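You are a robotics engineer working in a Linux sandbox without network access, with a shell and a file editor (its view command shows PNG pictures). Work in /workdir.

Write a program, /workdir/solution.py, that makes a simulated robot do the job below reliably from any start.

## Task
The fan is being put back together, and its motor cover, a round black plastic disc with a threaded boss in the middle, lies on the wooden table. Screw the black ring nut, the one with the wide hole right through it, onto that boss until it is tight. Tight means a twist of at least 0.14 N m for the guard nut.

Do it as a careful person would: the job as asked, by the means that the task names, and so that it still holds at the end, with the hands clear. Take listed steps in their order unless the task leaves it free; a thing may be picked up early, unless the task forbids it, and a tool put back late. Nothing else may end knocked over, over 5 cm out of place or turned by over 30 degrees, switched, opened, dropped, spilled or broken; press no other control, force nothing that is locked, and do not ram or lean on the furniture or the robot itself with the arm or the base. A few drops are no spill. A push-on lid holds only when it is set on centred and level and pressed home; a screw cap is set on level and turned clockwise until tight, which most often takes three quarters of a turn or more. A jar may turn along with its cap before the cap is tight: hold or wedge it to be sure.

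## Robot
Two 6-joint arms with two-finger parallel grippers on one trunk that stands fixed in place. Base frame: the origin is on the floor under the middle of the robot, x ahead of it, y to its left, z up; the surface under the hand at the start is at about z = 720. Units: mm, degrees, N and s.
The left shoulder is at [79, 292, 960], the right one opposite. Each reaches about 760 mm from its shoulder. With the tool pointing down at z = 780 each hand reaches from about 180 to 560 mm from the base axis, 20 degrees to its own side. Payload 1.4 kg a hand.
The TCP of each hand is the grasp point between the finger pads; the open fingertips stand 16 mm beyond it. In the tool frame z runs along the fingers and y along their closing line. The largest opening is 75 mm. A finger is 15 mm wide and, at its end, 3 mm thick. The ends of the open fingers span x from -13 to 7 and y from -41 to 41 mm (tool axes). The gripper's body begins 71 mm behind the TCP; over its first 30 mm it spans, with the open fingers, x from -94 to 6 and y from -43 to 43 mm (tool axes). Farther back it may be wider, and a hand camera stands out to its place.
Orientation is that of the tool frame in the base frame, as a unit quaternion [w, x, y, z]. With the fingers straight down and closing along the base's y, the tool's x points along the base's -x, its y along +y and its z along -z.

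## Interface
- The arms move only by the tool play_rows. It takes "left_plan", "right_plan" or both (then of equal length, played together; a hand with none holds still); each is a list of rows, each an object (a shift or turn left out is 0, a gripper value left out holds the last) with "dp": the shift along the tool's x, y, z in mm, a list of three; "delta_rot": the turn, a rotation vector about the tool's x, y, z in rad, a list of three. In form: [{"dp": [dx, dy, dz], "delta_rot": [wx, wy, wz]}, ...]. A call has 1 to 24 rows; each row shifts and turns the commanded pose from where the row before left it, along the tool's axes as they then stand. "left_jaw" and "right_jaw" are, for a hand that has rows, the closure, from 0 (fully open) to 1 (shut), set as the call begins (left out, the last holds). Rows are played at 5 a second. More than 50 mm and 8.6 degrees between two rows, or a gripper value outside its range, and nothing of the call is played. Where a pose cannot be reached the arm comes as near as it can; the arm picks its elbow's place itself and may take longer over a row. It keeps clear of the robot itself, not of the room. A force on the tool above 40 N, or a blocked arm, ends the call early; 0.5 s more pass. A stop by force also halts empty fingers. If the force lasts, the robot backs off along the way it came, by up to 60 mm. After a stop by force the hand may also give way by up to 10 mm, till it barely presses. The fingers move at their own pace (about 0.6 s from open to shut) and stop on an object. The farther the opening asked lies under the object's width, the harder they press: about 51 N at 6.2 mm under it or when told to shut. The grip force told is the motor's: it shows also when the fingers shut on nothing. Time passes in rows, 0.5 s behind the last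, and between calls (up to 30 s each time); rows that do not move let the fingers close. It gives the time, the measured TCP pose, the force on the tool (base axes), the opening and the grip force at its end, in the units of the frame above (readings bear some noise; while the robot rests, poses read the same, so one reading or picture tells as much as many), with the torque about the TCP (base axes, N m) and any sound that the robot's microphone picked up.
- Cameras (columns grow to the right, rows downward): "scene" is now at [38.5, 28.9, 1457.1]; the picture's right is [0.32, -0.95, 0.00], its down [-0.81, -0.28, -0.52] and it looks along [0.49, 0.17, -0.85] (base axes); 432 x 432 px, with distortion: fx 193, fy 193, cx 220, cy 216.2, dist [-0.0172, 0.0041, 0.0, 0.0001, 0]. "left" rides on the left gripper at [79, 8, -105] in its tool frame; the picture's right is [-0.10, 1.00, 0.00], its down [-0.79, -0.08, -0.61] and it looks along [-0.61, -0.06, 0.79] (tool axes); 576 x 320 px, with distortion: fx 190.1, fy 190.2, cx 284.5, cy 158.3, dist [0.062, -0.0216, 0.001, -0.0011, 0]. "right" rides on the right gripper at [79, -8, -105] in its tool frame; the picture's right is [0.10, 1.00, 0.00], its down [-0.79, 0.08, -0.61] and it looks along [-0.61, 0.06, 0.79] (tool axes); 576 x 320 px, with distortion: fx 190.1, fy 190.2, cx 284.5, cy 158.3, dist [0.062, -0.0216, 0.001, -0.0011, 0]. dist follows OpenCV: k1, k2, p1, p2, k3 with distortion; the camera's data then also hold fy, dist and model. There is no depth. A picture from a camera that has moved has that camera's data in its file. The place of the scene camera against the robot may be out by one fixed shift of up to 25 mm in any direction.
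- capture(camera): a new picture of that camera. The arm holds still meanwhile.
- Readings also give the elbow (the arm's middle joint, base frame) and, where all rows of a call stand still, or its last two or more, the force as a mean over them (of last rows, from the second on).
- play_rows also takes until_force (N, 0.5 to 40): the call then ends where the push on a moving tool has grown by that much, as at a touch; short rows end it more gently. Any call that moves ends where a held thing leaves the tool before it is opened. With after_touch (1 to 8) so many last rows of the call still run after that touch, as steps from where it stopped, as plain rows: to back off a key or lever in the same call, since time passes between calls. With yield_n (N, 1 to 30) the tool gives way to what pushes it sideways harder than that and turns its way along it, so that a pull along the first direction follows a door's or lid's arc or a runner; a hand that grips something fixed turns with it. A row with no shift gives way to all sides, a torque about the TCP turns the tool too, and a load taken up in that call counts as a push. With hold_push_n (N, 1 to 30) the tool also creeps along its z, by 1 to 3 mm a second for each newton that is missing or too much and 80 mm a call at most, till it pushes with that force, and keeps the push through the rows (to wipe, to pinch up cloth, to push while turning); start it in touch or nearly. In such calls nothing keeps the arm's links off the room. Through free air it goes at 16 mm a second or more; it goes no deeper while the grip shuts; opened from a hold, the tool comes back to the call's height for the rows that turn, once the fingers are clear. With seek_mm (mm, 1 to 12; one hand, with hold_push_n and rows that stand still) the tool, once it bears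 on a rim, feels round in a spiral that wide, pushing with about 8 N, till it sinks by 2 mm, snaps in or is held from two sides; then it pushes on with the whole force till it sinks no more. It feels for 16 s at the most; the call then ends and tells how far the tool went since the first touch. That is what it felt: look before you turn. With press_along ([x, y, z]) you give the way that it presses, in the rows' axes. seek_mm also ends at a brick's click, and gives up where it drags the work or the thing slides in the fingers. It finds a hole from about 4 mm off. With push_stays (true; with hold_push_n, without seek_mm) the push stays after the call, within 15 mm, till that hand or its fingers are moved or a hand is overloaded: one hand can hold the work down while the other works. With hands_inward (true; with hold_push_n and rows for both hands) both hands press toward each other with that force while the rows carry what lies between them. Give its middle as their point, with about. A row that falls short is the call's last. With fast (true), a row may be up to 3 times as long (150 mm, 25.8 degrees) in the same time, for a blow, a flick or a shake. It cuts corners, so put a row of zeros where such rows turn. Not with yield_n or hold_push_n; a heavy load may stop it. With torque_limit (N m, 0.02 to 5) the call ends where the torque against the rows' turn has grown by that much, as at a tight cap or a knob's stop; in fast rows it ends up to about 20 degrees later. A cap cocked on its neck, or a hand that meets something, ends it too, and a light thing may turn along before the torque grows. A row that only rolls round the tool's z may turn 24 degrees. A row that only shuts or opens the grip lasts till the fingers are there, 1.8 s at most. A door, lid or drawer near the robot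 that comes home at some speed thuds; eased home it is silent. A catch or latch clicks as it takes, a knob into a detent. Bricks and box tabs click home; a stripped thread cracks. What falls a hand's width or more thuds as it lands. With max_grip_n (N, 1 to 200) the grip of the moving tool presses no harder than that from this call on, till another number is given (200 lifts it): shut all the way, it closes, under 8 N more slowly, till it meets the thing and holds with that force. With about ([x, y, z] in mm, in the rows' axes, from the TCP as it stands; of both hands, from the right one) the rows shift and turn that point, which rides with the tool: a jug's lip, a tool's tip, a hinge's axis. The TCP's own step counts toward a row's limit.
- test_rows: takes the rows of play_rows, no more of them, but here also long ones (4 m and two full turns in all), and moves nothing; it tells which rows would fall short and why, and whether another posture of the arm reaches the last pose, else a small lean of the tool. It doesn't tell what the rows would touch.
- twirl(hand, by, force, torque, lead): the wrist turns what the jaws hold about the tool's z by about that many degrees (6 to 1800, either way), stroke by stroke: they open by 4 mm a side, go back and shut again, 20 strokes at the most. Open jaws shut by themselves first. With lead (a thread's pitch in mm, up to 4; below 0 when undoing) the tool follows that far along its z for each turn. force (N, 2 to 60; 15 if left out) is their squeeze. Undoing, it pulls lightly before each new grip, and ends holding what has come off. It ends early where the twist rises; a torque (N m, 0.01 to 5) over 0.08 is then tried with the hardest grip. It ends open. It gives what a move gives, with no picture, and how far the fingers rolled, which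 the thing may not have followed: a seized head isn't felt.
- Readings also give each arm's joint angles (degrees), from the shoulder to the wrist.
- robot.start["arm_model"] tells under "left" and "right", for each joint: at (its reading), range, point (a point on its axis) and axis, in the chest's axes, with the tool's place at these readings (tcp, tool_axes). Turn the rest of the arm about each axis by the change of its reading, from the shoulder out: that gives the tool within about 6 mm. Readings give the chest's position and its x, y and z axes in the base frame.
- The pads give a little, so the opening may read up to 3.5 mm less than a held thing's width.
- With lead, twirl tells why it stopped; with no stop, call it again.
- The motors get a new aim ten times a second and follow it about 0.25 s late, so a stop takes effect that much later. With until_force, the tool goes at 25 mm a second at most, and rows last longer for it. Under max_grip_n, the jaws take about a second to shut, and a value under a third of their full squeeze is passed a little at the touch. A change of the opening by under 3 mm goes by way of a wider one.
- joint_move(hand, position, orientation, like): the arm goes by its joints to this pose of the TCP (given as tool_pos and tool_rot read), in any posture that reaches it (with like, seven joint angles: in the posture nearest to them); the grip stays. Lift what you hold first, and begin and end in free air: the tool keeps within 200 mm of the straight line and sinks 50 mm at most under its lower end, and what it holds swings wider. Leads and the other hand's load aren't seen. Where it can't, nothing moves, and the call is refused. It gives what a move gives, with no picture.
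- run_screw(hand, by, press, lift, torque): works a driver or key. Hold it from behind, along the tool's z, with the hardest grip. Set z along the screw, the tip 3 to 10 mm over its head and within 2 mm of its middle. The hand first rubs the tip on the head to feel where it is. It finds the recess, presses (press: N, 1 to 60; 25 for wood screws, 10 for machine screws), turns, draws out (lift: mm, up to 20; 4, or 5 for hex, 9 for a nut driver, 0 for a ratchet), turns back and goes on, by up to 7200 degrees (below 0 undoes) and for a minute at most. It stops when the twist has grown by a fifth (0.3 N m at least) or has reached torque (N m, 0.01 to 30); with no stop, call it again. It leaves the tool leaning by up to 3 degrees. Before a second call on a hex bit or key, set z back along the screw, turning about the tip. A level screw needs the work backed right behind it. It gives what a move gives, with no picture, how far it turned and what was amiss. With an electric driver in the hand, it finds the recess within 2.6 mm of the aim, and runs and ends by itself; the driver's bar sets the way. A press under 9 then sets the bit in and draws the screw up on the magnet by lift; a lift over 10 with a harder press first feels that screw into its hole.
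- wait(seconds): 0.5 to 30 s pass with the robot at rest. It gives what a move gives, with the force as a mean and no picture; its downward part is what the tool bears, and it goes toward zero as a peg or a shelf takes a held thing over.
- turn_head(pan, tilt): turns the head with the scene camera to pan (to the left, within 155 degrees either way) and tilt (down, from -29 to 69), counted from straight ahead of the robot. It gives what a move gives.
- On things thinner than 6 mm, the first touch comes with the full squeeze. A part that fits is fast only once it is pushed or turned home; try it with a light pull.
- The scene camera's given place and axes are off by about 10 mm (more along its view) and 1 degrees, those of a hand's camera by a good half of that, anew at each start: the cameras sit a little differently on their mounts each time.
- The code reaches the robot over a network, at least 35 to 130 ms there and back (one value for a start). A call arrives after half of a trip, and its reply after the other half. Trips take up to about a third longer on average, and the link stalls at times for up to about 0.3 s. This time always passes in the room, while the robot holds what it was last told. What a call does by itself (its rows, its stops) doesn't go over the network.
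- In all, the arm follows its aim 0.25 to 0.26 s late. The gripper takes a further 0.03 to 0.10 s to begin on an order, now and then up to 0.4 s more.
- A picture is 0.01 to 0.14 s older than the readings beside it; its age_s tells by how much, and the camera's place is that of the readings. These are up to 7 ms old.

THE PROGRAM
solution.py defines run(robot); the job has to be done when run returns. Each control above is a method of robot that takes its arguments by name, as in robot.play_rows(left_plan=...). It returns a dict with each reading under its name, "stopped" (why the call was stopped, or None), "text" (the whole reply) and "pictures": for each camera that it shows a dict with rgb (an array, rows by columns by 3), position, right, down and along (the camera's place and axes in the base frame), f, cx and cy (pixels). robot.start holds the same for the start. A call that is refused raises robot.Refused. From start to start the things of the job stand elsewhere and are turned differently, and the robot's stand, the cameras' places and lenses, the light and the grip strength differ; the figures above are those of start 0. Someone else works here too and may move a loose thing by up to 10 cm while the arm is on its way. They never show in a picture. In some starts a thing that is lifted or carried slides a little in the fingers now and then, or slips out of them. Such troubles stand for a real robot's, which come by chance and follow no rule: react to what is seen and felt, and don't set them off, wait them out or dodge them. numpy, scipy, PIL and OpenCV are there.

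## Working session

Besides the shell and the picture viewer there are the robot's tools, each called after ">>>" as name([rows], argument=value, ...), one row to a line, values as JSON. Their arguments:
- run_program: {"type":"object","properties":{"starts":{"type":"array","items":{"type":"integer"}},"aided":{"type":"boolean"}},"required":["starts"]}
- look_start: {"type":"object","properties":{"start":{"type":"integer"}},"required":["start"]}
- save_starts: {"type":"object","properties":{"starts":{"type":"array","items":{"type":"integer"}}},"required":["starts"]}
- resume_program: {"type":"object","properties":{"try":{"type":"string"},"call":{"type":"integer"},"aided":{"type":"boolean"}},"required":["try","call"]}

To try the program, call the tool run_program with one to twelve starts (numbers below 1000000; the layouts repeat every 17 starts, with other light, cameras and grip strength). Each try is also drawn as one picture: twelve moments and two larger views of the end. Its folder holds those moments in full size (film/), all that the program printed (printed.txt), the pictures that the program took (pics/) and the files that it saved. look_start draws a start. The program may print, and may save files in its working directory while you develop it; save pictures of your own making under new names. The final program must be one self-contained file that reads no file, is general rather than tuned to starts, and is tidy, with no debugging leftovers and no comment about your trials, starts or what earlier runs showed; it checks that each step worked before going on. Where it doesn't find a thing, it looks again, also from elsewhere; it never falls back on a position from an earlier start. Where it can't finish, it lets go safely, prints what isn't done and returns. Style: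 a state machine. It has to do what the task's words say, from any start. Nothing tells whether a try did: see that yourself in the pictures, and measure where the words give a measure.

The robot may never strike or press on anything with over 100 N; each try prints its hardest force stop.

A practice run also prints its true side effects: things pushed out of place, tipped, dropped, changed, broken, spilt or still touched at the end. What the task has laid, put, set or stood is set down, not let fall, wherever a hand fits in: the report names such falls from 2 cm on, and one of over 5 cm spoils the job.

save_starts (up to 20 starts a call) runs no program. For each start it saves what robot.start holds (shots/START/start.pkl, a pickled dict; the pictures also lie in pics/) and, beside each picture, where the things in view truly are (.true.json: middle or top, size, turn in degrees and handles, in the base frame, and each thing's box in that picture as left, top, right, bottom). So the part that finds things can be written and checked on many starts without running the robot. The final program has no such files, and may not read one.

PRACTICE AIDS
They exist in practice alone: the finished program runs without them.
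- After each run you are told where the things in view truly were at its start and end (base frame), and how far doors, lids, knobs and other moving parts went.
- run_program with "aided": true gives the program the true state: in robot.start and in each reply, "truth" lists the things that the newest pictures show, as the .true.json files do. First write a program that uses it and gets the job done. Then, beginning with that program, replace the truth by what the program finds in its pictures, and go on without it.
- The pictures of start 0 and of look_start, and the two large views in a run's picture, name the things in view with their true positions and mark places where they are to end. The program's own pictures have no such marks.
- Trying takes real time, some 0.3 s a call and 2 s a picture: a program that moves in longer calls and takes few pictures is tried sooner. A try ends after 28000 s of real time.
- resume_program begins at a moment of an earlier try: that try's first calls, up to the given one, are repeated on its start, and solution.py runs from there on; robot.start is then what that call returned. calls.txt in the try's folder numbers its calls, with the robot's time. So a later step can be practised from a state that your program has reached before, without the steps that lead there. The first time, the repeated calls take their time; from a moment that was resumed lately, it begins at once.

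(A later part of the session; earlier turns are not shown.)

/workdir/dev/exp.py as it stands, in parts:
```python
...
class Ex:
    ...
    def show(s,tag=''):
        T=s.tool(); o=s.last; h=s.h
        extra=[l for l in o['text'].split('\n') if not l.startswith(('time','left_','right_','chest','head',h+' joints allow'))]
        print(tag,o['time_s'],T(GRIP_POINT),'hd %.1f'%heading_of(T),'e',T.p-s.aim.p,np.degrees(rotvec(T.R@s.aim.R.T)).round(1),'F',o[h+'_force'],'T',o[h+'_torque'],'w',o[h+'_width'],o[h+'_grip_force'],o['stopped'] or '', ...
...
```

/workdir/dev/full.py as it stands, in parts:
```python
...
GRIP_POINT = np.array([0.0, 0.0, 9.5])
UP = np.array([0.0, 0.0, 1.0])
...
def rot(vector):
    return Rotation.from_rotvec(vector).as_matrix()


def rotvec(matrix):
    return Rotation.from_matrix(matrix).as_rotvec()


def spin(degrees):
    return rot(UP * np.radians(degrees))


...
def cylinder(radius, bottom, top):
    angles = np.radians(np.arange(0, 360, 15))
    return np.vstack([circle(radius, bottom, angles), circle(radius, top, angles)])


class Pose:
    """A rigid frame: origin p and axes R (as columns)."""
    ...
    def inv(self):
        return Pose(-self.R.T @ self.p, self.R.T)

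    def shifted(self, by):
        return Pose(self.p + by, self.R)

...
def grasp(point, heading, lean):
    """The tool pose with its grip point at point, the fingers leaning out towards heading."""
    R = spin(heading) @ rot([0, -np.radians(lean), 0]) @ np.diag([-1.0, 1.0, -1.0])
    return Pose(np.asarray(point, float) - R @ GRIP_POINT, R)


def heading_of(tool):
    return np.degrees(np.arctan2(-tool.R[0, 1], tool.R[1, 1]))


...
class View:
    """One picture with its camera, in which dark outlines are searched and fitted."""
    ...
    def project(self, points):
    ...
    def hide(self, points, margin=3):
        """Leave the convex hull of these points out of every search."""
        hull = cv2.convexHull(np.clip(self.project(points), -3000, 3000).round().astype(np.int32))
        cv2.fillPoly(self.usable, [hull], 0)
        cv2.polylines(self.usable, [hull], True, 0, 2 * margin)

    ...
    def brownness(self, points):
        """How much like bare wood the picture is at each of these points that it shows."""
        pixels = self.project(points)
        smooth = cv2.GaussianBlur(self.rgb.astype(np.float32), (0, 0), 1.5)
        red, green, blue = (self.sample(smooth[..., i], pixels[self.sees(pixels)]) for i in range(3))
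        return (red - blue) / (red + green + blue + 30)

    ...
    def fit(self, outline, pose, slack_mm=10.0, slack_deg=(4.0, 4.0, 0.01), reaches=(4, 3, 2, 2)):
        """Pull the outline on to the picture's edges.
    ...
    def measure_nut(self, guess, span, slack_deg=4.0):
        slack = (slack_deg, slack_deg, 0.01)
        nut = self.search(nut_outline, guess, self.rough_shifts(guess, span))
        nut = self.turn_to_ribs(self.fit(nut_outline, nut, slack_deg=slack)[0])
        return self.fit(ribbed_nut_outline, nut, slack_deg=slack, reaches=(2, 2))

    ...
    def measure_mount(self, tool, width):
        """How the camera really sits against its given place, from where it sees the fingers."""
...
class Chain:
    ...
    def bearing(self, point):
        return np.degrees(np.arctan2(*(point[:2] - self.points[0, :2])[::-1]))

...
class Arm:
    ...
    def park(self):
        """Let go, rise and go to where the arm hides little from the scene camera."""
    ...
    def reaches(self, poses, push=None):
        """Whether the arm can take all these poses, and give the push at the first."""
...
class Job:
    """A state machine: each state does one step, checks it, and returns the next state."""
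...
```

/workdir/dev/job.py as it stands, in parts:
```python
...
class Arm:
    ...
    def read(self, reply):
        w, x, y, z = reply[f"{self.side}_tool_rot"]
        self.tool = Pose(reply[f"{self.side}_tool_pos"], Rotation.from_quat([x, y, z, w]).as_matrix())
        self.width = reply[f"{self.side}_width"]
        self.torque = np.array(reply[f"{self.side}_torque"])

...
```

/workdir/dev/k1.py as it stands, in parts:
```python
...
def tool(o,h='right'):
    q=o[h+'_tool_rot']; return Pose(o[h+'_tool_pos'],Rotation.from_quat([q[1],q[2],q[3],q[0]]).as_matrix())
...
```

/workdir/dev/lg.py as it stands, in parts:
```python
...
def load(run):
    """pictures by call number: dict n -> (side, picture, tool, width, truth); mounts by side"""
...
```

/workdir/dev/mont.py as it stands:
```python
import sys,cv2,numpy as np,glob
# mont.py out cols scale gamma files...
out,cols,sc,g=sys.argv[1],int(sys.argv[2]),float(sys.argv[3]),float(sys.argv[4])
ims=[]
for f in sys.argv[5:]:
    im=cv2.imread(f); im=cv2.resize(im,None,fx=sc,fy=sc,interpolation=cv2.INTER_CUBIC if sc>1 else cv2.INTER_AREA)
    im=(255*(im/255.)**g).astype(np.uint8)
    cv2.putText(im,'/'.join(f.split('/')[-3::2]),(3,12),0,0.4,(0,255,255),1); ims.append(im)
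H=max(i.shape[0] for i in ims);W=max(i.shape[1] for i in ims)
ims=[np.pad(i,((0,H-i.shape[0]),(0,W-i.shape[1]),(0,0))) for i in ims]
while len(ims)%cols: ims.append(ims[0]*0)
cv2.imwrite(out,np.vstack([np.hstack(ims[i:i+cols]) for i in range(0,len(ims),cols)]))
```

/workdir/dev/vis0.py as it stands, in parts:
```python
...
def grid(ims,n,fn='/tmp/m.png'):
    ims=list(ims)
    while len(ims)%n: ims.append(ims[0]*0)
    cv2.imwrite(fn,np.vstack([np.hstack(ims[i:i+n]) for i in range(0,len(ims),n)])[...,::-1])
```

View /tmp/m.png

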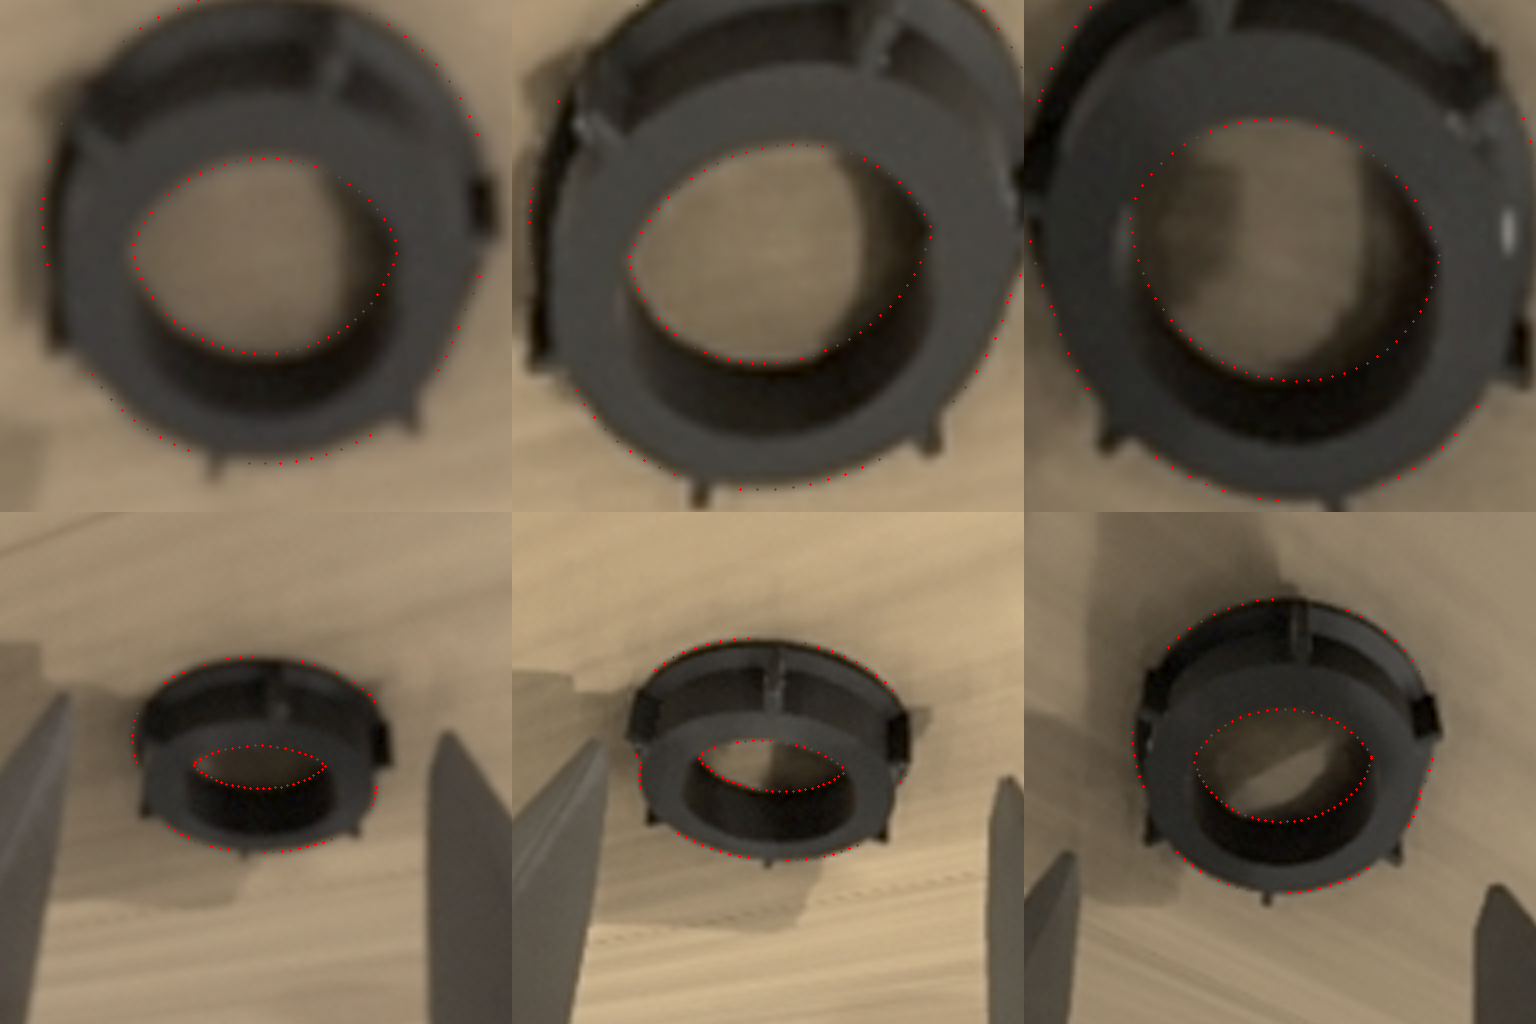

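```bash
cd /workdir/dev; sed -n '4,16p' ../runs/013_start3/printed.txt | cut -c1-170; cat > t1.py <<'E'
from lg import *
for run,ns in(('013_start3',(7,10,36)),('013_start13',(7,10,34)),('013_start4',(7,10))):
    L=load(run)
    for n in ns:
        s,p,T,w,t=L.out[n]; v=L(n); print(run,n,p['position'],p['age_s'],T.inv()(p['position']),T.p, T.inv()(v.camera.p), View(p).measure_mount(T,w)[0].p,View(p).measure_mount(T,w)[1])
E
python3 t1.py; python3 mont.py /tmp/m.png 2 1.2 .8 ../runs/013_start3/pics/0{10,36}_right.png
```

```text
   spot [327.  75. 720.]
   spot [540. -84. 720.]
== inspect_parts right 3.3 cpu 1
   #6 mv r 5.2 [324.   76.9 828.3] hd 56 e [-3.   1.8  3.3] [0.5 0.  1. ] F [-5.5, -6.8, 0.2] Tz 0.09 w 75.0
   mount [ -2.7  -2.5 -16.2] [ 0.4  0.2 -0.6] 0.88
   #7 cover [344.   63.3 716. ] [1.3 4.1] h0 s1.00 v1.00 GRIP [-22.    5.2 112.4] TRUE [566 -71 728] y-45 t0 [339  87 736] y156 t0
   #9 mv r 6.7 [540.3 -90.5 824.3] hd 23 e [ 0.4 -6.5 -0.7] [-0.2  0.6 -0.9] F [-7.7, -4.8, 0.0] Tz -0.04 w 75.0
   mount [ -3.3  -2.4 -16.2] [ 0.5  0.4 -0.6] 0.98
   #10 nut [529.5 -92.2 692.1] [6.4 4.1] h16 s0.84 v1.00 grip [ -7.1  -2.3 130.6] lean 20.5 roll 1.2 TRUE [566 -71 728] y-45 t0 [339  87 736] y156 t0
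== pick right 6.7 cpu 1
   free right 20 [-58. 162.]
   #35 mv r 10.5 [535.6 -89.  745. ] hd 16 e [ 0.4 -0.6  1.4] [ 0.1 -0.   0.3] F [-0.3, -0.8, 2.1] Tz 0.07 w 75.0
   #36 nut [536.3 -87.7 694.4] [9.5 4.7] h26 s0.14 v1.00 grip [-10.   -2.4  49.2] lean 23.4 roll -0.3 TRUE [566 -71 728] y-45 t0 [339  87 736] y156 t0
013_start3 7 [272.6 -12.9 917.2] 0.04 [  77.66   -7.92 -102.36] [322.7  74.9 837.5] [  88.7   -15.58 -114.63] [ -2.24  -2.47 -16.25] 0.8846153846153846
013_start3 10 [ 449.  -135.2  914.1] 0.031 [  78.01   -4.75 -101.4 ] [538.3 -91.4 833.5] [  88.92  -12.48 -113.73] [ -6.57  -1.76 -16.87] 0.9807692307692307
013_start3 36 [ 440.3 -121.2  836.6] 0.033 [  77.76   -7.23 -101.87] [533.5 -89.3 754.3] [  88.8   -14.91 -114.13] [ -3.64  -2.03 -16.46] 0.9807692307692307
013_start13 7 [304.8 -12.1 918.8] 0.039 [  78.76   -8.76 -104.46] [362.7  73.4 838. ] [  81.07   -0.5  -109.24] [ 8.45  1.73 -4.69] 0.9326923076923077
013_start13 10 [ 484.8 -177.4  903.1] 0.044 [  79.71   -2.57 -104.  ] [ 590.  -144.7  832.1] [  82.1     5.65 -108.83] [ 1.47  2.4  -4.96] 0.9807692307692307
013_start13 34 [ 468.  -135.7  832.9] 0.043 [  79.31   -7.26 -104.66] [ 572.9 -106.1  759.3] [  81.63    1.   -109.44] [ 7.01  2.07 -4.4 ] 0.9807692307692307
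013_start4 7 [ 241.7 -111.4  918.2] 0.028 [  79.85   -7.35 -103.74] [306.1 -29.6 838.5] [  80.04   -2.94 -114.93] [ 4.44  7.02 -8.71] 1.0
013_start4 10 [ 456.1 -139.5  908.1] 0.044 [  79.56   -8.1  -103.92] [554.7 -88.5 838.3] [  79.76   -3.65 -115.1 ] [ 5.63  6.77 -8.71] 1.0[ WARN:0@0.054] global loadsave.cpp:275 findDecoder imread_('../runs/013_start3/pics/036_right.png'): can't open/read file: check file path/integrity
Traceback (most recent call last):
  File "/workdir/dev/mont.py", line 6, in <module>
    im=cv2.imread(f); im=cv2.resize(im,None,fx=sc,fy=sc,interpolation=cv2.INTER_CUBIC if sc>1 else cv2.INTER_AREA)
                         ~~~~~~~~~~^^^^^^^^^^^^^^^^^^^^^^^^^^^^^^^^^^^^^^^^^^^^^^^^^^^^^^^^^^^^^^^^^^^^^^^^^^^^^^^
cv2.error: OpenCV(4.12.0) /io/opencv/modules/imgproc/src/resize.cpp:4208: error: (-215:Assertion failed) !ssize.empty() in function 'resize'
```

View /tmp/m.png

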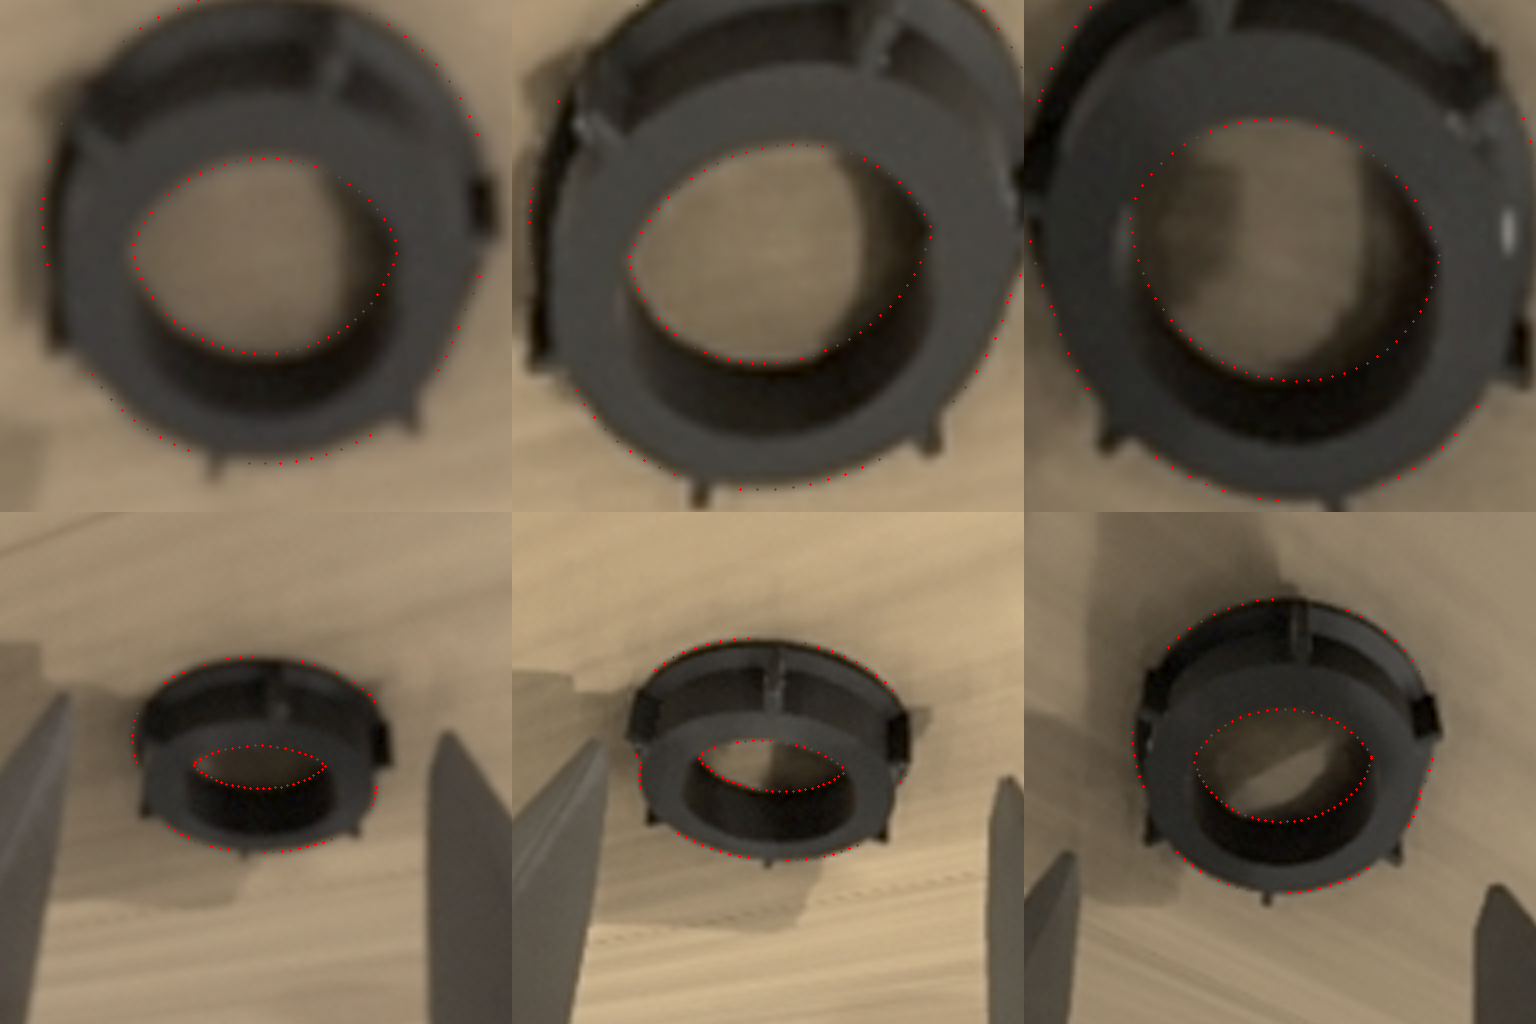

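```bash
cd /workdir/dev; grep -v '^ *$' ../runs/013_start1/printed.txt | awk '/== set_on/{f=1} f{print; n++} n>32{exit}' | grep -v " mv " | sed 's/cover \[[^]]*\] \[[^]]*\]//' | cut -c1-170; grep -E "free|height" ../runs/013_start1/printed.txt | cut -c1-90 | head -32;  grep -v '^ *$' ../runs/013_start2/printed.txt | awk '/== hand_on/{f=1} f{print; n++} n>12{exit}' | cut -c1-150; cat > t1.py <<'E'
from lg import *
L=load('013_start2'); nut=Pose([550.5,-149,720]); print(np.median(L(7).brownness(nut(cylinder(55,0,0)))))
ims=[]
for n in [k for k in L.out if k>24][:8]:
    v=L(n); place=Pose(np.r_[v.tool(GRIP_POINT)[:2],718]); pts=place(np.vstack([cylinder(r,0,0) for r in (15,35,55)]))
    b=v.brownness(pts); print(n,len(b),np.percentile(b,[0,5,10,50,100]))
    ims.append(show(v,[(v.project(pts),(255,0,0))],[288,160],160,1,.8))
grid(ims,4)
E
python3 t1.py
```

```text
== set_on right 25.1 cpu 1
   #76  h-0 s1.00 v0.73 NUT [-1.7 -0.3 38.3] [0.5 0.2] h113 TRUE [265  41 766] y53 t1 [267  42 736] y91 t0
   #78  h-0 s1.00 v0.76 NUT [ 0.3 -0.8 35.2] [-0.4 -0.1] h113 TRUE [267  41 763] y53 t0 [267  42 736] y91 t0
   #80  h-0 s1.00 v0.76 NUT [-0.3 -0.9 34. ] [-0.1 -0.1] h113 TRUE [266  41 762] y53 t0 [267  42 736] y91 t0
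   #82  h-0 s1.00 v0.78 NUT [-0.5 -1.2 32.1] [-0. -0.] h113 TRUE [266  41 760] y53 t0 [267  42 736] y91 t0
   #84  h-0 s1.00 v0.78 NUT [-0.4 -1.1 32.1] [0.  0.1] h113 TRUE [266  41 760] y53 t0 [267  42 736] y91 t0
   #86  h-0 s1.00 v0.77 NUT [ 1.8  1.  32. ] [0.4 0. ] h122 TRUE [268  43 760] y62 t0 [267  42 736] y91 t0
   #88  h-0 s1.00 v0.77 NUT [ 1.7 -2.8 32.1] [0.1 0.1] h103 TRUE [268  39 760] y43 t0 [267  42 736] y91 t0
   #90  h-0 s1.00 v0.78 NUT [-0.6  0.3 31.9] [0.2 0. ] h122 TRUE [266  42 760] y62 t0 [267  42 736] y91 t0
   #92  h-0 s1.00 v0.78 NUT [-1.2 -0.7 32. ] [ 0.1 -0.2] h104 TRUE [265  41 760] y44 t0 [267  42 736] y91 t0
   #94  h-0 s1.00 v0.78 NUT [-1.4  3.1 32. ] [ 0.  -0.2] h122 TRUE [265  45 760] y62 t0 [267  42 736] y91 t0
   #96  h-0 s1.00 v0.77 NUT [ 2.6 -0.8 32.2] [-0.6 -0.3] h104 TRUE [269  41 760] y44 t1 [267  42 736] y91 t0
   #98  h-0 s1.00 v0.78 NUT [-1.4  2.5 32. ] [ 0.2 -0.1] h122 TRUE [265  44 760] y62 t0 [267  42 736] y91 t0
   #100  h-0 s1.00 v0.77 NUT [ 2.5 -0.6 32.1] [-0.6 -0.3] h104 TRUE [269  41 760] y43 t1 [267  42 736] y91 t0
   #102  h-0 s1.00 v0.77 NUT [-0.7  0.4 31.8] [-0.   0.2] h122 TRUE [266  42 760] y62 t0 [267  42 736] y91 t0
   #104  h0 s1.00 v0.80 NUT [ 0.1  0.1 21.7] [ 0. -0.] h104 TRUE [267  40 750] y43 t0 [267  40 736] y90 t0
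== turn right 45.0 cpu 2
   free right 20 [ 58.3 168.3]
   free right 20 [ 58.3 168.3]
   height 20.75 TRUE [267  40 749] y-1 t0 [267  40 736] y90 t0
   free right 14 [ 58.6 118.6]
   free left 14 []
   free right 20 [ 58.6 168.6]
   free left 20 []
   free right 25 [ 68.6 158.6]
   free left 25 []
   free right 30 [ 68.6 158.6]
   free left 30 []
   free right 35 [ 68.6 158.6]
   free left 35 []
   free right 40 [ 68.6 148.6]
   free left 40 []
   free right 7 [ 48.6 118.6]
   free left 7 []
   free right 0 [ 28.6 108.6]
   free left 0 []
   height 20.25 TRUE [266  39 749] y-61 t0 [266  39 736] y90 t0
   height 20.0 TRUE [267  40 749] y-121 t0 [267  40 736] y91 t0
   height 19.5 TRUE [267  40 748] y179 t0 [267  40 736] y90 t0
   height 19.0 TRUE [264  38 748] y121 t0 [264  38 736] y90 t0
   height 18.5 TRUE [263  38 747] y61 t0 [263  38 736] y90 t0
   height 18.25 TRUE [263  38 747] y2 t0 [263  38 736] y90 t0
   height 17.75 TRUE [262  37 746] y-56 t0 [262  37 736] y91 t0
   height 17.25 TRUE [263  38 746] y-116 t0 [263  38 736] y91 t0
   height 17.0 TRUE [263  39 746] y-175 t0 [263  39 736] y91 t0
   height 16.5 TRUE [262  38 745] y126 t0 [262  38 736] y91 t0
   height 16.0 TRUE [262  38 745] y66 t0 [262  38 736] y90 t0
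   height 15.5 TRUE [260  37 744] y7 t0 [260  37 736] y90 t0
   height 15.5 TRUE [259  39 745] y-53 t0 [259  39 736] y36 t0
== hand_on right 16.8 cpu 3
== put_down right 16.8 cpu 3
   #26 mv r 19.2 [549.6 -88.3 769.9] hd -3 e [-0.2  0.   4.4] [ 0.3 -0.4 -0. ] F [-6.5, -2.6, 0.7] Tz 0.03 w 58.7
   #29 mv r 20.4 [ 547.  -111.5  756.6] hd -5 e [-2.5 -3.2 -8.9] [-0.2  0.9 -0.2] F [6.6, 3.6, -2.2] Tz -0.01 w 58.7
   #32 mv r 21.6 [ 552.3 -128.4  770.3] hd -7 e [ 2.5 -0.3  4.7] [ 0.3 -1.  -0.2] F [7.1, 2.4, -2.0] Tz 0.01 w 58.7
   #35 mv r 22.7 [ 549.2 -148.1  764. ] hd -9 e [-0.3  0.1 -1.5] [-0.2  0.3 -0.2] F [7.1, 2.1, -0.7] Tz 0.04 w 58.7
Setback in hand_on: there is no free place to put the nut down
== recover right 22.7 cpu 3
== put_down right 22.7 cpu 3
   #38 mv r 23.9 [ 550.3 -147.5  765.3] hd -9 e [ 0.8  0.6 -0.2] [ 0.1 -0.  -0.1] F [6.4, 1.9, -0.9] Tz -0.01 w 58.7
   #41 mv r 25.1 [ 553.1 -124.   774.3] hd -7 e [3.3 4.1 8.7] [ 0.3 -0.8  0.3] F [-7.3, -2.9, 0.9] Tz -0.01 w 58.7
   #44 mv r 26.2 [ 548.  -109.   763.1] hd -5 e [-1.5 -0.6 -2.4] [-0.4  0.9 -0.2] F [0.4, 1.0, 0.6] Tz -0.01 w 58.7
   #47 mv r 27.5 [550.4 -87.8 766. ] hd -3 e [0.6 0.5 0.5] [ 0.3 -0.3 -0. ] F [-12.8, -6.1, 0.8] Tz -0.07 w 58.7
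0.14399788
27 142 [0.02 0.03 0.03 0.14 0.15]
30 136 [0.02 0.03 0.03 0.14 0.15]
33 140 [0.03 0.03 0.04 0.14 0.15]
36 140 [0.03 0.03 0.04 0.14 0.15]
39 140 [0.03 0.03 0.04 0.14 0.15]
42 144 [0.02 0.03 0.04 0.14 0.15]
45 138 [0.03 0.03 0.03 0.15 0.16]
48 142 [0.02 0.03 0.04 0.14 0.16]
```

View /tmp/m.png

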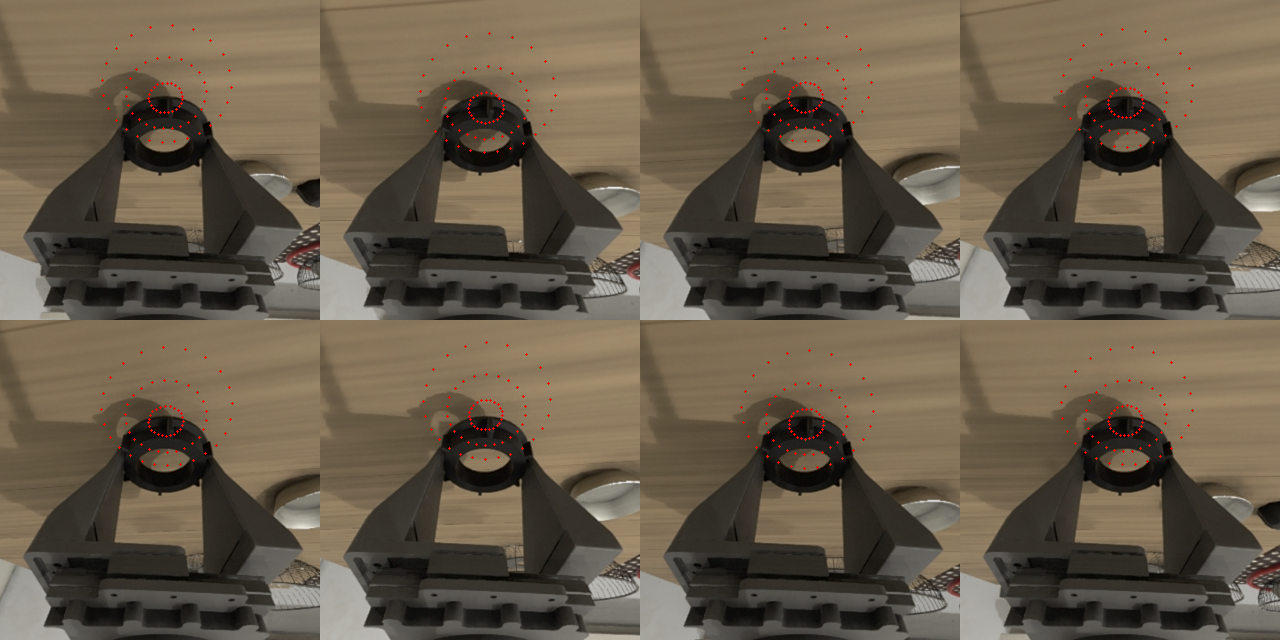

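```bash
cd /workdir/dev; grep -v '^ *$' ../runs/013_start1/printed.txt | awk '/height 15.5 TRUE \[260/{f=1} f{print; n++} n>40{exit}' | sed 's/cover \[[^]]*\] \(\[[^]]*\]\) h-*0/cover \1/; s/mv r [0-9.]* //' | cut -c1-170
```

```text
   height 15.5 TRUE [260  37 744] y7 t0 [260  37 736] y90 t0
== regrip right 310.1 cpu 7
   #737 [259.8  35.9 743.3] hd 66 e [-0.1  2.3  1.7] [ 0.4 -0.3  0.2] F [-0.5, -0.6, 0.8] Tz 0.03 w 58.9
   #738 [259.7  35.6 743.4] hd 66 e [-0.2  2.   1.8] [ 0.4 -0.2  0.1] F [0.4, -0.6, 0.2] Tz 0.02 w 74.6
   #739 [259.3  33.8 770.1] hd 65 e [-0.9 -0.1 -1.4] [-0.3  0.   0.1] F [-1.9, -3.8, -0.7] Tz 0.05 w 74.6
   #740 [261.1  33.9 772.7] hd 125 e [ 0.7 -0.7  1.2] [-0.   0.2 -0.3] F [-2.8, -2.8, 1.2] Tz -0.04 w 74.6
   #741 cover [0.8 0.6] s1.00 v0.75 GRIP [ 0.8 -1.6 52.5] TRUE [258  38 744] y6 t0 [258  38 736] y91 t0
   #742 [261.1  35.2 762. ] hd 125 e [ 0.9 -0.1 -0.7] [ 0.1 -0.2 -0. ] F [-0.3, -0.2, 1.9] Tz 0.02 w 74.6
   #743 [260.2  35.7 754.7] hd 126 e [0.1 0.4 1. ] [ 0.2 -0.2  0.2] F [0.2, -0.4, 1.8] Tz 0.0 w 74.6
   #744 cover [0.8 0.5] s1.00 v0.76 GRIP [ 1.4 -0.5 34.7] TRUE [258  38 744] y6 t0 [258  38 736] y91 t0
   #745 [257.4  36.6 744.4] hd 126 e [-1.3  0.3 -0.3] [-0.1 -0.1  0.2] F [-0.3, -1.6, 1.2] Tz 0.02 w 74.6
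   #746 [257.5  36.5 743.8] hd 125 e [-1.1  0.3 -0.9] [-0.2  0.3  0.1] F [-1.9, -2.5, 2.6] Tz 0.01 w 58.9
   #747 cover [0.9 0.6] s1.00 v0.80 GRIP [-0.1  0.1 23.6] TRUE [257  37 744] y7 t0 [257  37 736] y91 t0
== turn right 322.9 cpu 7
   #750 [260.1  38.4 743.8] hd 110 e [ 2.2  2.1 -0.1] [ 0.3 -0.3  0. ] F [2.8, 2.4, -1.1] Tz 0.08 w 58.9
   #752 [260.2  38.4 744.1] hd 95 e [2.3 2.1 0.3] [ 0.2 -0.   0. ] F [4.2, 5.1, -2.0] Tz 0.07 w 58.9
   #754 [259.2  38.1 744. ] hd 81 e [1.2 1.8 0.3] [ 0.6 -0.2  0.1] F [1.8, 2.2, -1.2] Tz 0.06 w 58.9
   #756 [259.3  39.2 744. ] hd 65 e [1.3 2.9 0.4] [ 0.4 -0.1  0. ] F [2.0, 3.4, -0.7] Tz 0.07 w 58.9
   #758 cover [ 0.8 -0. ] s0.99 v0.80 GRIP [ 0.1  0.2 23.5] TRUE [259  39 745] y-53 t0 [259  39 736] y36 t0
   height 15.5 TRUE [259  39 745] y-53 t0 [259  39 736] y36 t0
== regrip right 328.7 cpu 7
   #759 [259.8  38.8 743.8] hd 65 e [1.8 2.5 0.2] [ 0.4 -0.1  0. ] F [-0.4, -0.3, -0.3] Tz -0.01 w 75.1
   #760 [259.1  36.6 773.5] hd 65 e [0.7 0.4 0. ] [-0.2  0.3 -0. ] F [0.0, -0.2, -1.5] Tz 0.03 w 75.1
   #761 [257.7  37.6 772.9] hd 125 e [-2.1 -1.  -1.2] [-0.2 -0.  -0.3] F [-4.8, -2.3, 1.9] Tz -0.03 w 75.1
   #762 cover [0.8 0.5] s1.00 v0.74 GRIP [-3.7  0.6 52.8] TRUE [259  39 744] y-53 t0 [259  39 736] y36 t0
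   #763 [265.   37.3 763.3] hd 125 e [3.2 0.5 1. ] [ 0.4 -0.4 -0.1] F [-1.1, 0.6, 2.1] Tz -0.03 w 75.1
   #764 [260.3  33.6 750.3] hd 125 e [-1.2 -3.1 -3. ] [-0.7  0.4  0. ] F [-0.6, -1.5, 2.1] Tz -0.01 w 75.1
   #765 cover [0.9 0.5] s0.99 v0.72 GRIP [ 0.6 -4.6 30. ] TRUE [259  39 744] y-53 t0 [259  39 736] y36 t0
   #766 [260.5  39.4 746.4] hd 125 e [0.7 1.  1.8] [ 0.1 -0.2 -0. ] F [-0.4, -1.4, 2.7] Tz 0.04 w 75.1
   #767 [259.6  39.  745. ] hd 126 e [-0.2  0.7  0.4] [-0.2  0.1  0.2] F [0.6, -1.5, 2.0] Tz 0.03 w 58.6
   #768 cover [0.8 0.5] s1.00 v0.80 GRIP [ 0.   0.1 25. ] TRUE [260  40 744] y-53 t0 [260  40 736] y36 t0
== turn right 340.5 cpu 7
   #771 [259.9  40.5 745.4] hd 111 e [0.4 1.4 0.3] [ 0.3 -0.2  0.3] F [3.1, 2.8, -0.4] Tz 0.03 w 58.6
   #773 [260.   41.1 745.3] hd 96 e [0.4 2.  0.3] [ 0.4 -0.1  0.3] F [2.4, 2.8, -2.2] Tz 0.03 w 58.6
   #775 [261.   41.2 745.3] hd 81 e [1.5 2.1 0.4] [ 0.6 -0.2  0.5] F [2.4, 2.8, -1.7] Tz 0.07 w 58.6
   #777 [259.7  40.7 745.2] hd 66 e [0.2 1.6 0.5] [0.4 0.  0.4] F [0.3, -0.1, -0.9] Tz 0.02 w 58.6
   #779 cover [0.6 0.1] s1.00 v0.80 GRIP [ 0.1  0.1 24.9] TRUE [260  41 745] y-113 t0 [260  41 736] y-18 t0
   height 15.5 TRUE [260  41 745] y-113 t0 [260  41 736] y-18 t0
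== regrip right 346.3 cpu 8
   #780 [259.5  40.8 745.3] hd 65 e [-0.   1.8  0.6] [ 0.4  0.1 -0. ] F [1.6, 1.9, -0.7] Tz 0.06 w 74.5
   #781 [259.1  39.9 775.2] hd 65 e [-0.8  0.8  0.5] [0.3 0.3 0.1] F [1.1, -0.5, -1.4] Tz 0.02 w 74.5
```

```bash
cd /workdir; cat dev/full.py > solution.py; cat >> solution.py <<'E'
def run(robot):
    j=Job(robot)
    for a in j.arms: a.park()
    for a,p in ((j.arms[0],[257,37]),(j.arms[0],[305,-11]),(j.arms[1],[295,102])):
      for lean in (14,20):
        p3=np.r_[p,745.]; b=a.chain.bearing(p3); out=''
        for off in range(-110,111,10):
            T=grasp(p3,b+off,lean)
            out+=' %2d'%next((f for f in (22,17,12,1) if a.reaches([T,T.shifted(UP*36)],-UP*f)),0)
        print(a.side[0],p,lean,out)
E
```

```text
(no output)
```

>>> run_program(starts=[1], aided=true)

```text
start 1: the program ran to its end; ended at 17 s after 317 calls; force stops 0; side effects: none; picture: runs/014_start1/film.png
truly, at the start (base frame, mm): motor cover middle [267.0, 42.0, 736.0], turned 91.0 degrees; grease brush middle [343.0, 272.0, 724.0], turned -45.0 degrees; guard nut middle [566.0, -71.0, 728.0], turned -45.0 degrees; spinner nut middle [481.0, 226.0, 733.0], turned -45.0 degrees; steel parts dish middle [537.0, 141.0, 733.0], turned -45.0 degrees; small oil cup middle [297.0, 368.0, 734.0], turned -45.0 degrees; rim ring clip middle [360.0, 479.0, 727.0], turned to 80.0 degrees (shut 0.0, open 80.0)
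truly, at the end (base frame, mm): motor cover middle [267.0, 42.0, 736.0], turned 91.0 degrees; small oil cup middle [297.0, 368.0, 734.0], turned -45.0 degrees; grease brush middle [343.0, 272.0, 724.0], turned -45.0 degrees; spinner nut middle [481.0, 226.0, 733.0], turned -45.0 degrees; rim ring clip middle [360.0, 479.0, 727.0], turned to 80.0 degrees (shut 0.0, open 80.0); steel parts dish middle [537.0, 141.0, 733.0], turned -45.0 degrees; left table drawer middle [322.0, 120.0, 611.0], slid to 0.0 (shut 0.0, open 300.0); guard nut middle [566.0, -71.0, 728.0], turned -45.0 degrees
truly, parts that move: rim ring clip turns from 0 (shut) to 80 (open) degrees: 80 at the start, 80 to 80 on the way, 80 at the end; left table drawer slides from 0 (shut) to 300 (open) mm: 0 at the start, 0 to 0 on the way, 0 at the end
r [257, 37] 14   0  0  0  0  0  0  0  0  0  0  1 22 22 22 22 22 12  1  0  0  0  0 12
r [257, 37] 20   0  0  0  0  0  0  0  0  0  0  0 22 22 22 22 22 17  1  1  1  1 12 22
r [305, -11] 14  22 22 22 17 12  1  1  1 17 22 22 22 22 22 22 22 22 22 22 22 22 22 22
r [305, -11] 20  22 22 17  1  1  0  0  1  1 12 22 22 22 22 22 22 22 22 22 22 22 22 22
l [295, 102] 14  22 22 22 22 22 22 22 22 22 22 22 22 17  1  0  0  0  1  1 22 22 22 22
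l [295, 102] 20  22 22 22 22 22 22 22 22 22 22 22 17  1  0  0  0  0  0  0 12 22 22 22
```

```bash
cd /workdir/dev; cat > t2.py <<'E'
from lg import *
import sys
for run in ('013_start1','013_start4','013_start6','013_start8'):
    L=load(run); txt=open('/workdir/runs/%s/printed.txt'%run).read().split('== turn')[0]
    held=None
    for n,kind,p,t,h in re.findall(r'#(\d+) (nut|cover) \[([^]]*)\] \[([^]]*)\] h(\S+)',txt):
        n=int(n); t=np.radians(np.array(t.split(),float)); P=Pose(np.array(p.split(),float),rot([-t[1],t[0],0])@spin(float(h)))
        if L.out[n][3]>70: continue
        v=L(n)
        if kind=='nut': held=v.tool.inv()@v.measure_nut(P,5)[0]; print(run); k=0; continue
        k+=1
        if k>8: continue
        v.hide(P(cylinder(63,0,2)),2); v.hide(P(cylinder(41,0,12)),2); v.hide(P(cylinder(20,0,32)),2)
        g=v.tool@held; N,s,vi=v.measure_nut(g,9); d=g.inv()@N; F=spin(-heading_of(held.inv()))
        s2=v.fit(ribbed_nut_outline,g,0.01,(.01,.01,.01),(2,))[1]
        print('  ',n,(P.inv()@g).p.round(),F@d.p,F@np.degrees(rotvec(d.R)),'%.2f %.2f fixed %.2f'%(s,vi,s2))
E
python3 t2.py
```

```text
013_start1
   70 [ 86. -35.  40.] [ 1.34 -0.25 -1.16] [-0.43 -0.54  0.  ] 1.00 0.56 fixed 1.00
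   72 [ 60. -22.  44.] [ 1.77  0.01 -1.02] [ 0.03 -0.64  1.  ] 1.00 0.45 fixed 1.00
   74 [-0.  3. 42.] [ 2.19  0.12 -1.27] [ 0.06 -1.25 -0.  ] 1.00 0.51 fixed 1.00
   76 [-2. -0. 39.] [ 3.38 -0.57 -1.15] [1.42 1.87 0.99] 0.98 0.48 fixed 1.00
   78 [ 0. -1. 35.] [ 3.72 -0.29 -1.47] [1.13 1.18 0.99] 1.00 0.37 fixed 1.00
   80 [-0. -1. 34.] [ 3.84 -0.27 -1.4 ] [0.99 0.68 1.  ] 1.00 0.27 fixed 1.00
   82 [-1. -1. 33.] [ 3.23 -0.35 -1.54] [0.75 0.56 1.  ] 1.00 0.20 fixed 1.00
   84 [-0. -1. 32.] [ 3.51 -0.32 -1.3 ] [0.91 1.02 1.  ] 1.00 0.20 fixed 1.00
013_start4
   70 [ 91. -22.  37.] [ 1.25  0.27 -0.51] [-0.41 -0.67  0.  ] 1.00 0.78 fixed 0.96
   72 [ 63. -15.  43.] [ 2.07 -0.25 -1.11] [ 0.07 -0.62  1.  ] 1.00 0.55 fixed 0.98
   74 [ 0. -2. 42.] [ 5.5   0.54 -1.97] [-0.54  3.53 -0.  ] 1.00 0.45 fixed 0.97
   76 [ 0. -1. 39.] [ 6.49  0.72 -2.4 ] [-1.22  3.64  0.01] 1.00 0.41 fixed 0.79
   78 [ 1. -0. 36.] [ 7.48  1.08 -3.06] [-1.41  3.26  0.01] 1.00 0.29 fixed 1.00
   80 [ 2.  2. 35.] [ 7.61  1.18 -3.46] [-1.75  3.03 -0.99] 1.00 0.24 fixed 1.00
   82 [ 1.  1. 33.] [0.41 0.36 0.34] [-1.63  1.3  -1.99] 1.00 0.20 fixed 1.00
   84 [ 1.  1. 33.] [ 2.51  0.16 -0.72] [-0.98  1.76  1.01] 1.00 0.19 fixed 1.00
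013_start6
   66 [ 70. -58.  36.] [0.29 0.34 0.11] [ 0.11 -0.11  0.  ] 1.00 0.87 fixed 1.00
   68 [ 47. -44.  42.] [0.25 0.43 0.32] [ 0.2  -0.07  0.  ] 1.00 0.87 fixed 0.91
   70 [ 0. -1. 40.] [0.75 0.3  0.16] [ 0.22 -0.25  1.  ] 1.00 0.65 fixed 0.89
   72 [-1.  0. 39.] [0.77 0.29 0.08] [ 0.25 -0.14  1.  ] 1.00 0.57 fixed 0.95
   74 [-0.  0. 37.] [ 0.9   0.35 -0.19] [ 0.34 -0.15  1.  ] 1.00 0.53 fixed 1.00
   76 [-2.  1. 32.] [ 3.79 -0.49 -0.4 ] [1.12 1.18 1.  ] 1.00 0.24 fixed 0.78
   78 [-1.  1. 27.] [ 0.75 -0.4  -0.06] [0.92 0.57 1.99] 1.00 0.25 fixed 1.00
   80 [-1.  1. 26.] [ 0.1  -1.15  0.56] [ 1.69  1.54 -0.02] 1.00 0.26 fixed 1.00
013_start8
   70 [ 75. -55.  36.] [ 0.93 -0.26 -1.12] [-0.11 -0.66 -1.  ] 0.99 0.88 fixed 0.68
   72 [ 56. -39.  44.] [ 1.22 -0.18 -1.55] [ 0.08 -0.88  1.  ] 0.99 0.79 fixed 0.39
   74 [ 4. -4. 42.] [ 2.42 -0.03 -2.18] [-0.11 -1.04  1.  ] 1.00 0.51 fixed 0.65
   76 [ 5. -1. 42.] [ 2.48  0.05 -2.07] [-0.13 -1.38  1.  ] 1.00 0.54 fixed 0.86
   78 [ 4. -1. 39.] [ 3.12 -0.59 -2.11] [1.56 0.46 1.01] 0.98 0.49 fixed 0.69
   80 [ 4. -1. 36.] [ 3.84  0.37 -1.57] [-0.48  2.22 -1.03] 0.93 0.52 fixed 0.98
   82 [ 4. -1. 34.] [ 5.8   1.32 -3.08] [-1.49  2.32 22.99] 0.87 0.41 fixed 0.51
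   84 [ 4. -1. 34.] [ 5.47  1.22 -3.14] [-1.58  1.4   0.  ] 0.94 0.39 fixed 0.54
```

```bash
cd /workdir/dev; cat > so.sh <<'E'
#!/bin/bash
# set_on trace
for r in "$@"; do echo "-- $r"; grep -v '^ *$' /workdir/runs/$r/printed.txt | awk '/^== /{f=0} /== set_on/{f=1} f&&/ cover /{print}' | sed 's/.*NUT \(\[[^]]*\]\).*/\1/; s/\[ */[/; s/  */ /g' | tr '\n' ' '; echo; done
E
chmod +x so.sh; ./so.sh 013_start{4,5,6,7,8,9}; for s in 1 4 5 6 7 8 9; do grep " nut \[" ../runs/013_start$s/printed.txt | tail -2 | sed 's/.* s\([01]\)/s\1/; s/TRUE.*//' | tr '\n' '|'; echo; done
```

```text
-- 013_start4
[-1. -1.2 38.7] [-0.2 -0. 35.7] [1.3 1.3 34.2] [0.3 0.8 32.3] [0.3 0.8 32.2] [-0.7 -0.1 32. ] [-0.4 -0.3 23.2] 
-- 013_start5
[-0.2 -1. 39.5] [1.4 0.6 36.7] [-0.1 -0.3 33.5] [-0.6 -0.6 28.2] [-0.7 -0.3 27.1] [-0.3 -0.2 22.1] 
-- 013_start6
[-0.4 0.2 39.4] [0.3 -0.2 37.5] [-1.6 0.7 32.4] [-0.9 1. 27.4] [-0.5 0.6 25.7] [-1. 0.5 22.2] 
-- 013_start7
[0.3 -0.3 39.7] [-0.3 1.2 38. ] [-1.6 -0.4 33.1] [-1.4 -0.9 32.4] [-1.2 -0.9 32.3] [1.6 -1.9 32.3] [0.1 -1.1 24.4] 
-- 013_start8
[1.8 0.4 41.2] [0.4 0.2 37.9] [0.8 1. 34.6] [0. 0.7 32.2] [0.1 0.8 32.2] [-1.4 4.1 32.2] [0.5 -0.3 32. ] [-0.3 -0.7 23.5] 
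-- 013_start9
[-0.6 -0.1 39.1] [0.5 0.7 36. ] [-1.1 0.4 32. ] [-1. 0.5 32. ] [-0.5 0.8 31.8] [0.1 0.1 28.8] [0.3 0. 21.5] 
s0.87 v1.00 grip [-0.3 -1.   9.6] lean 19.8 roll -0.2 |s1.00 v0.87 grip [ 0.2 -0.   9.3] lean 19.8 roll 0.0 |
s0.86 v1.00 grip [-1.5  0.9  9.7] lean 19.8 roll -0.1 |s0.96 v0.86 grip [-0.8 -0.   9.8] lean 19.7 roll -0.3 |
s0.90 v1.00 grip [-0.6  0.3  9.4] lean 20.2 roll -0.2 |s0.98 v0.87 grip [-0.5 -0.   9. ] lean 20.0 roll -0.0 |
s0.74 v1.00 grip [-0.5 -0.2  9.2] lean 29.7 roll -0.3 |s1.00 v0.87 grip [0.3 0.  9.3] lean 29.8 roll 0.0 |
s0.92 v1.00 grip [ 1.  -1.1  8.7] lean 20.2 roll -0.5 |s1.00 v0.87 grip [ 1.3 -0.1  8.6] lean 20.1 roll -0.5 |
s0.87 v1.00 grip [ 1.5 -0.3 10.1] lean 20.5 roll 0.0 |s0.99 v0.87 grip [ 1.4 -0.   9. ] lean 20.4 roll -0.4 |
s0.90 v1.00 grip [ 0.5  0.3 11.2] lean 20.3 roll 0.1 |s0.87 v0.88 grip [ 0.8 -0.1 10.9] lean 19.9 roll -0.1 |
```

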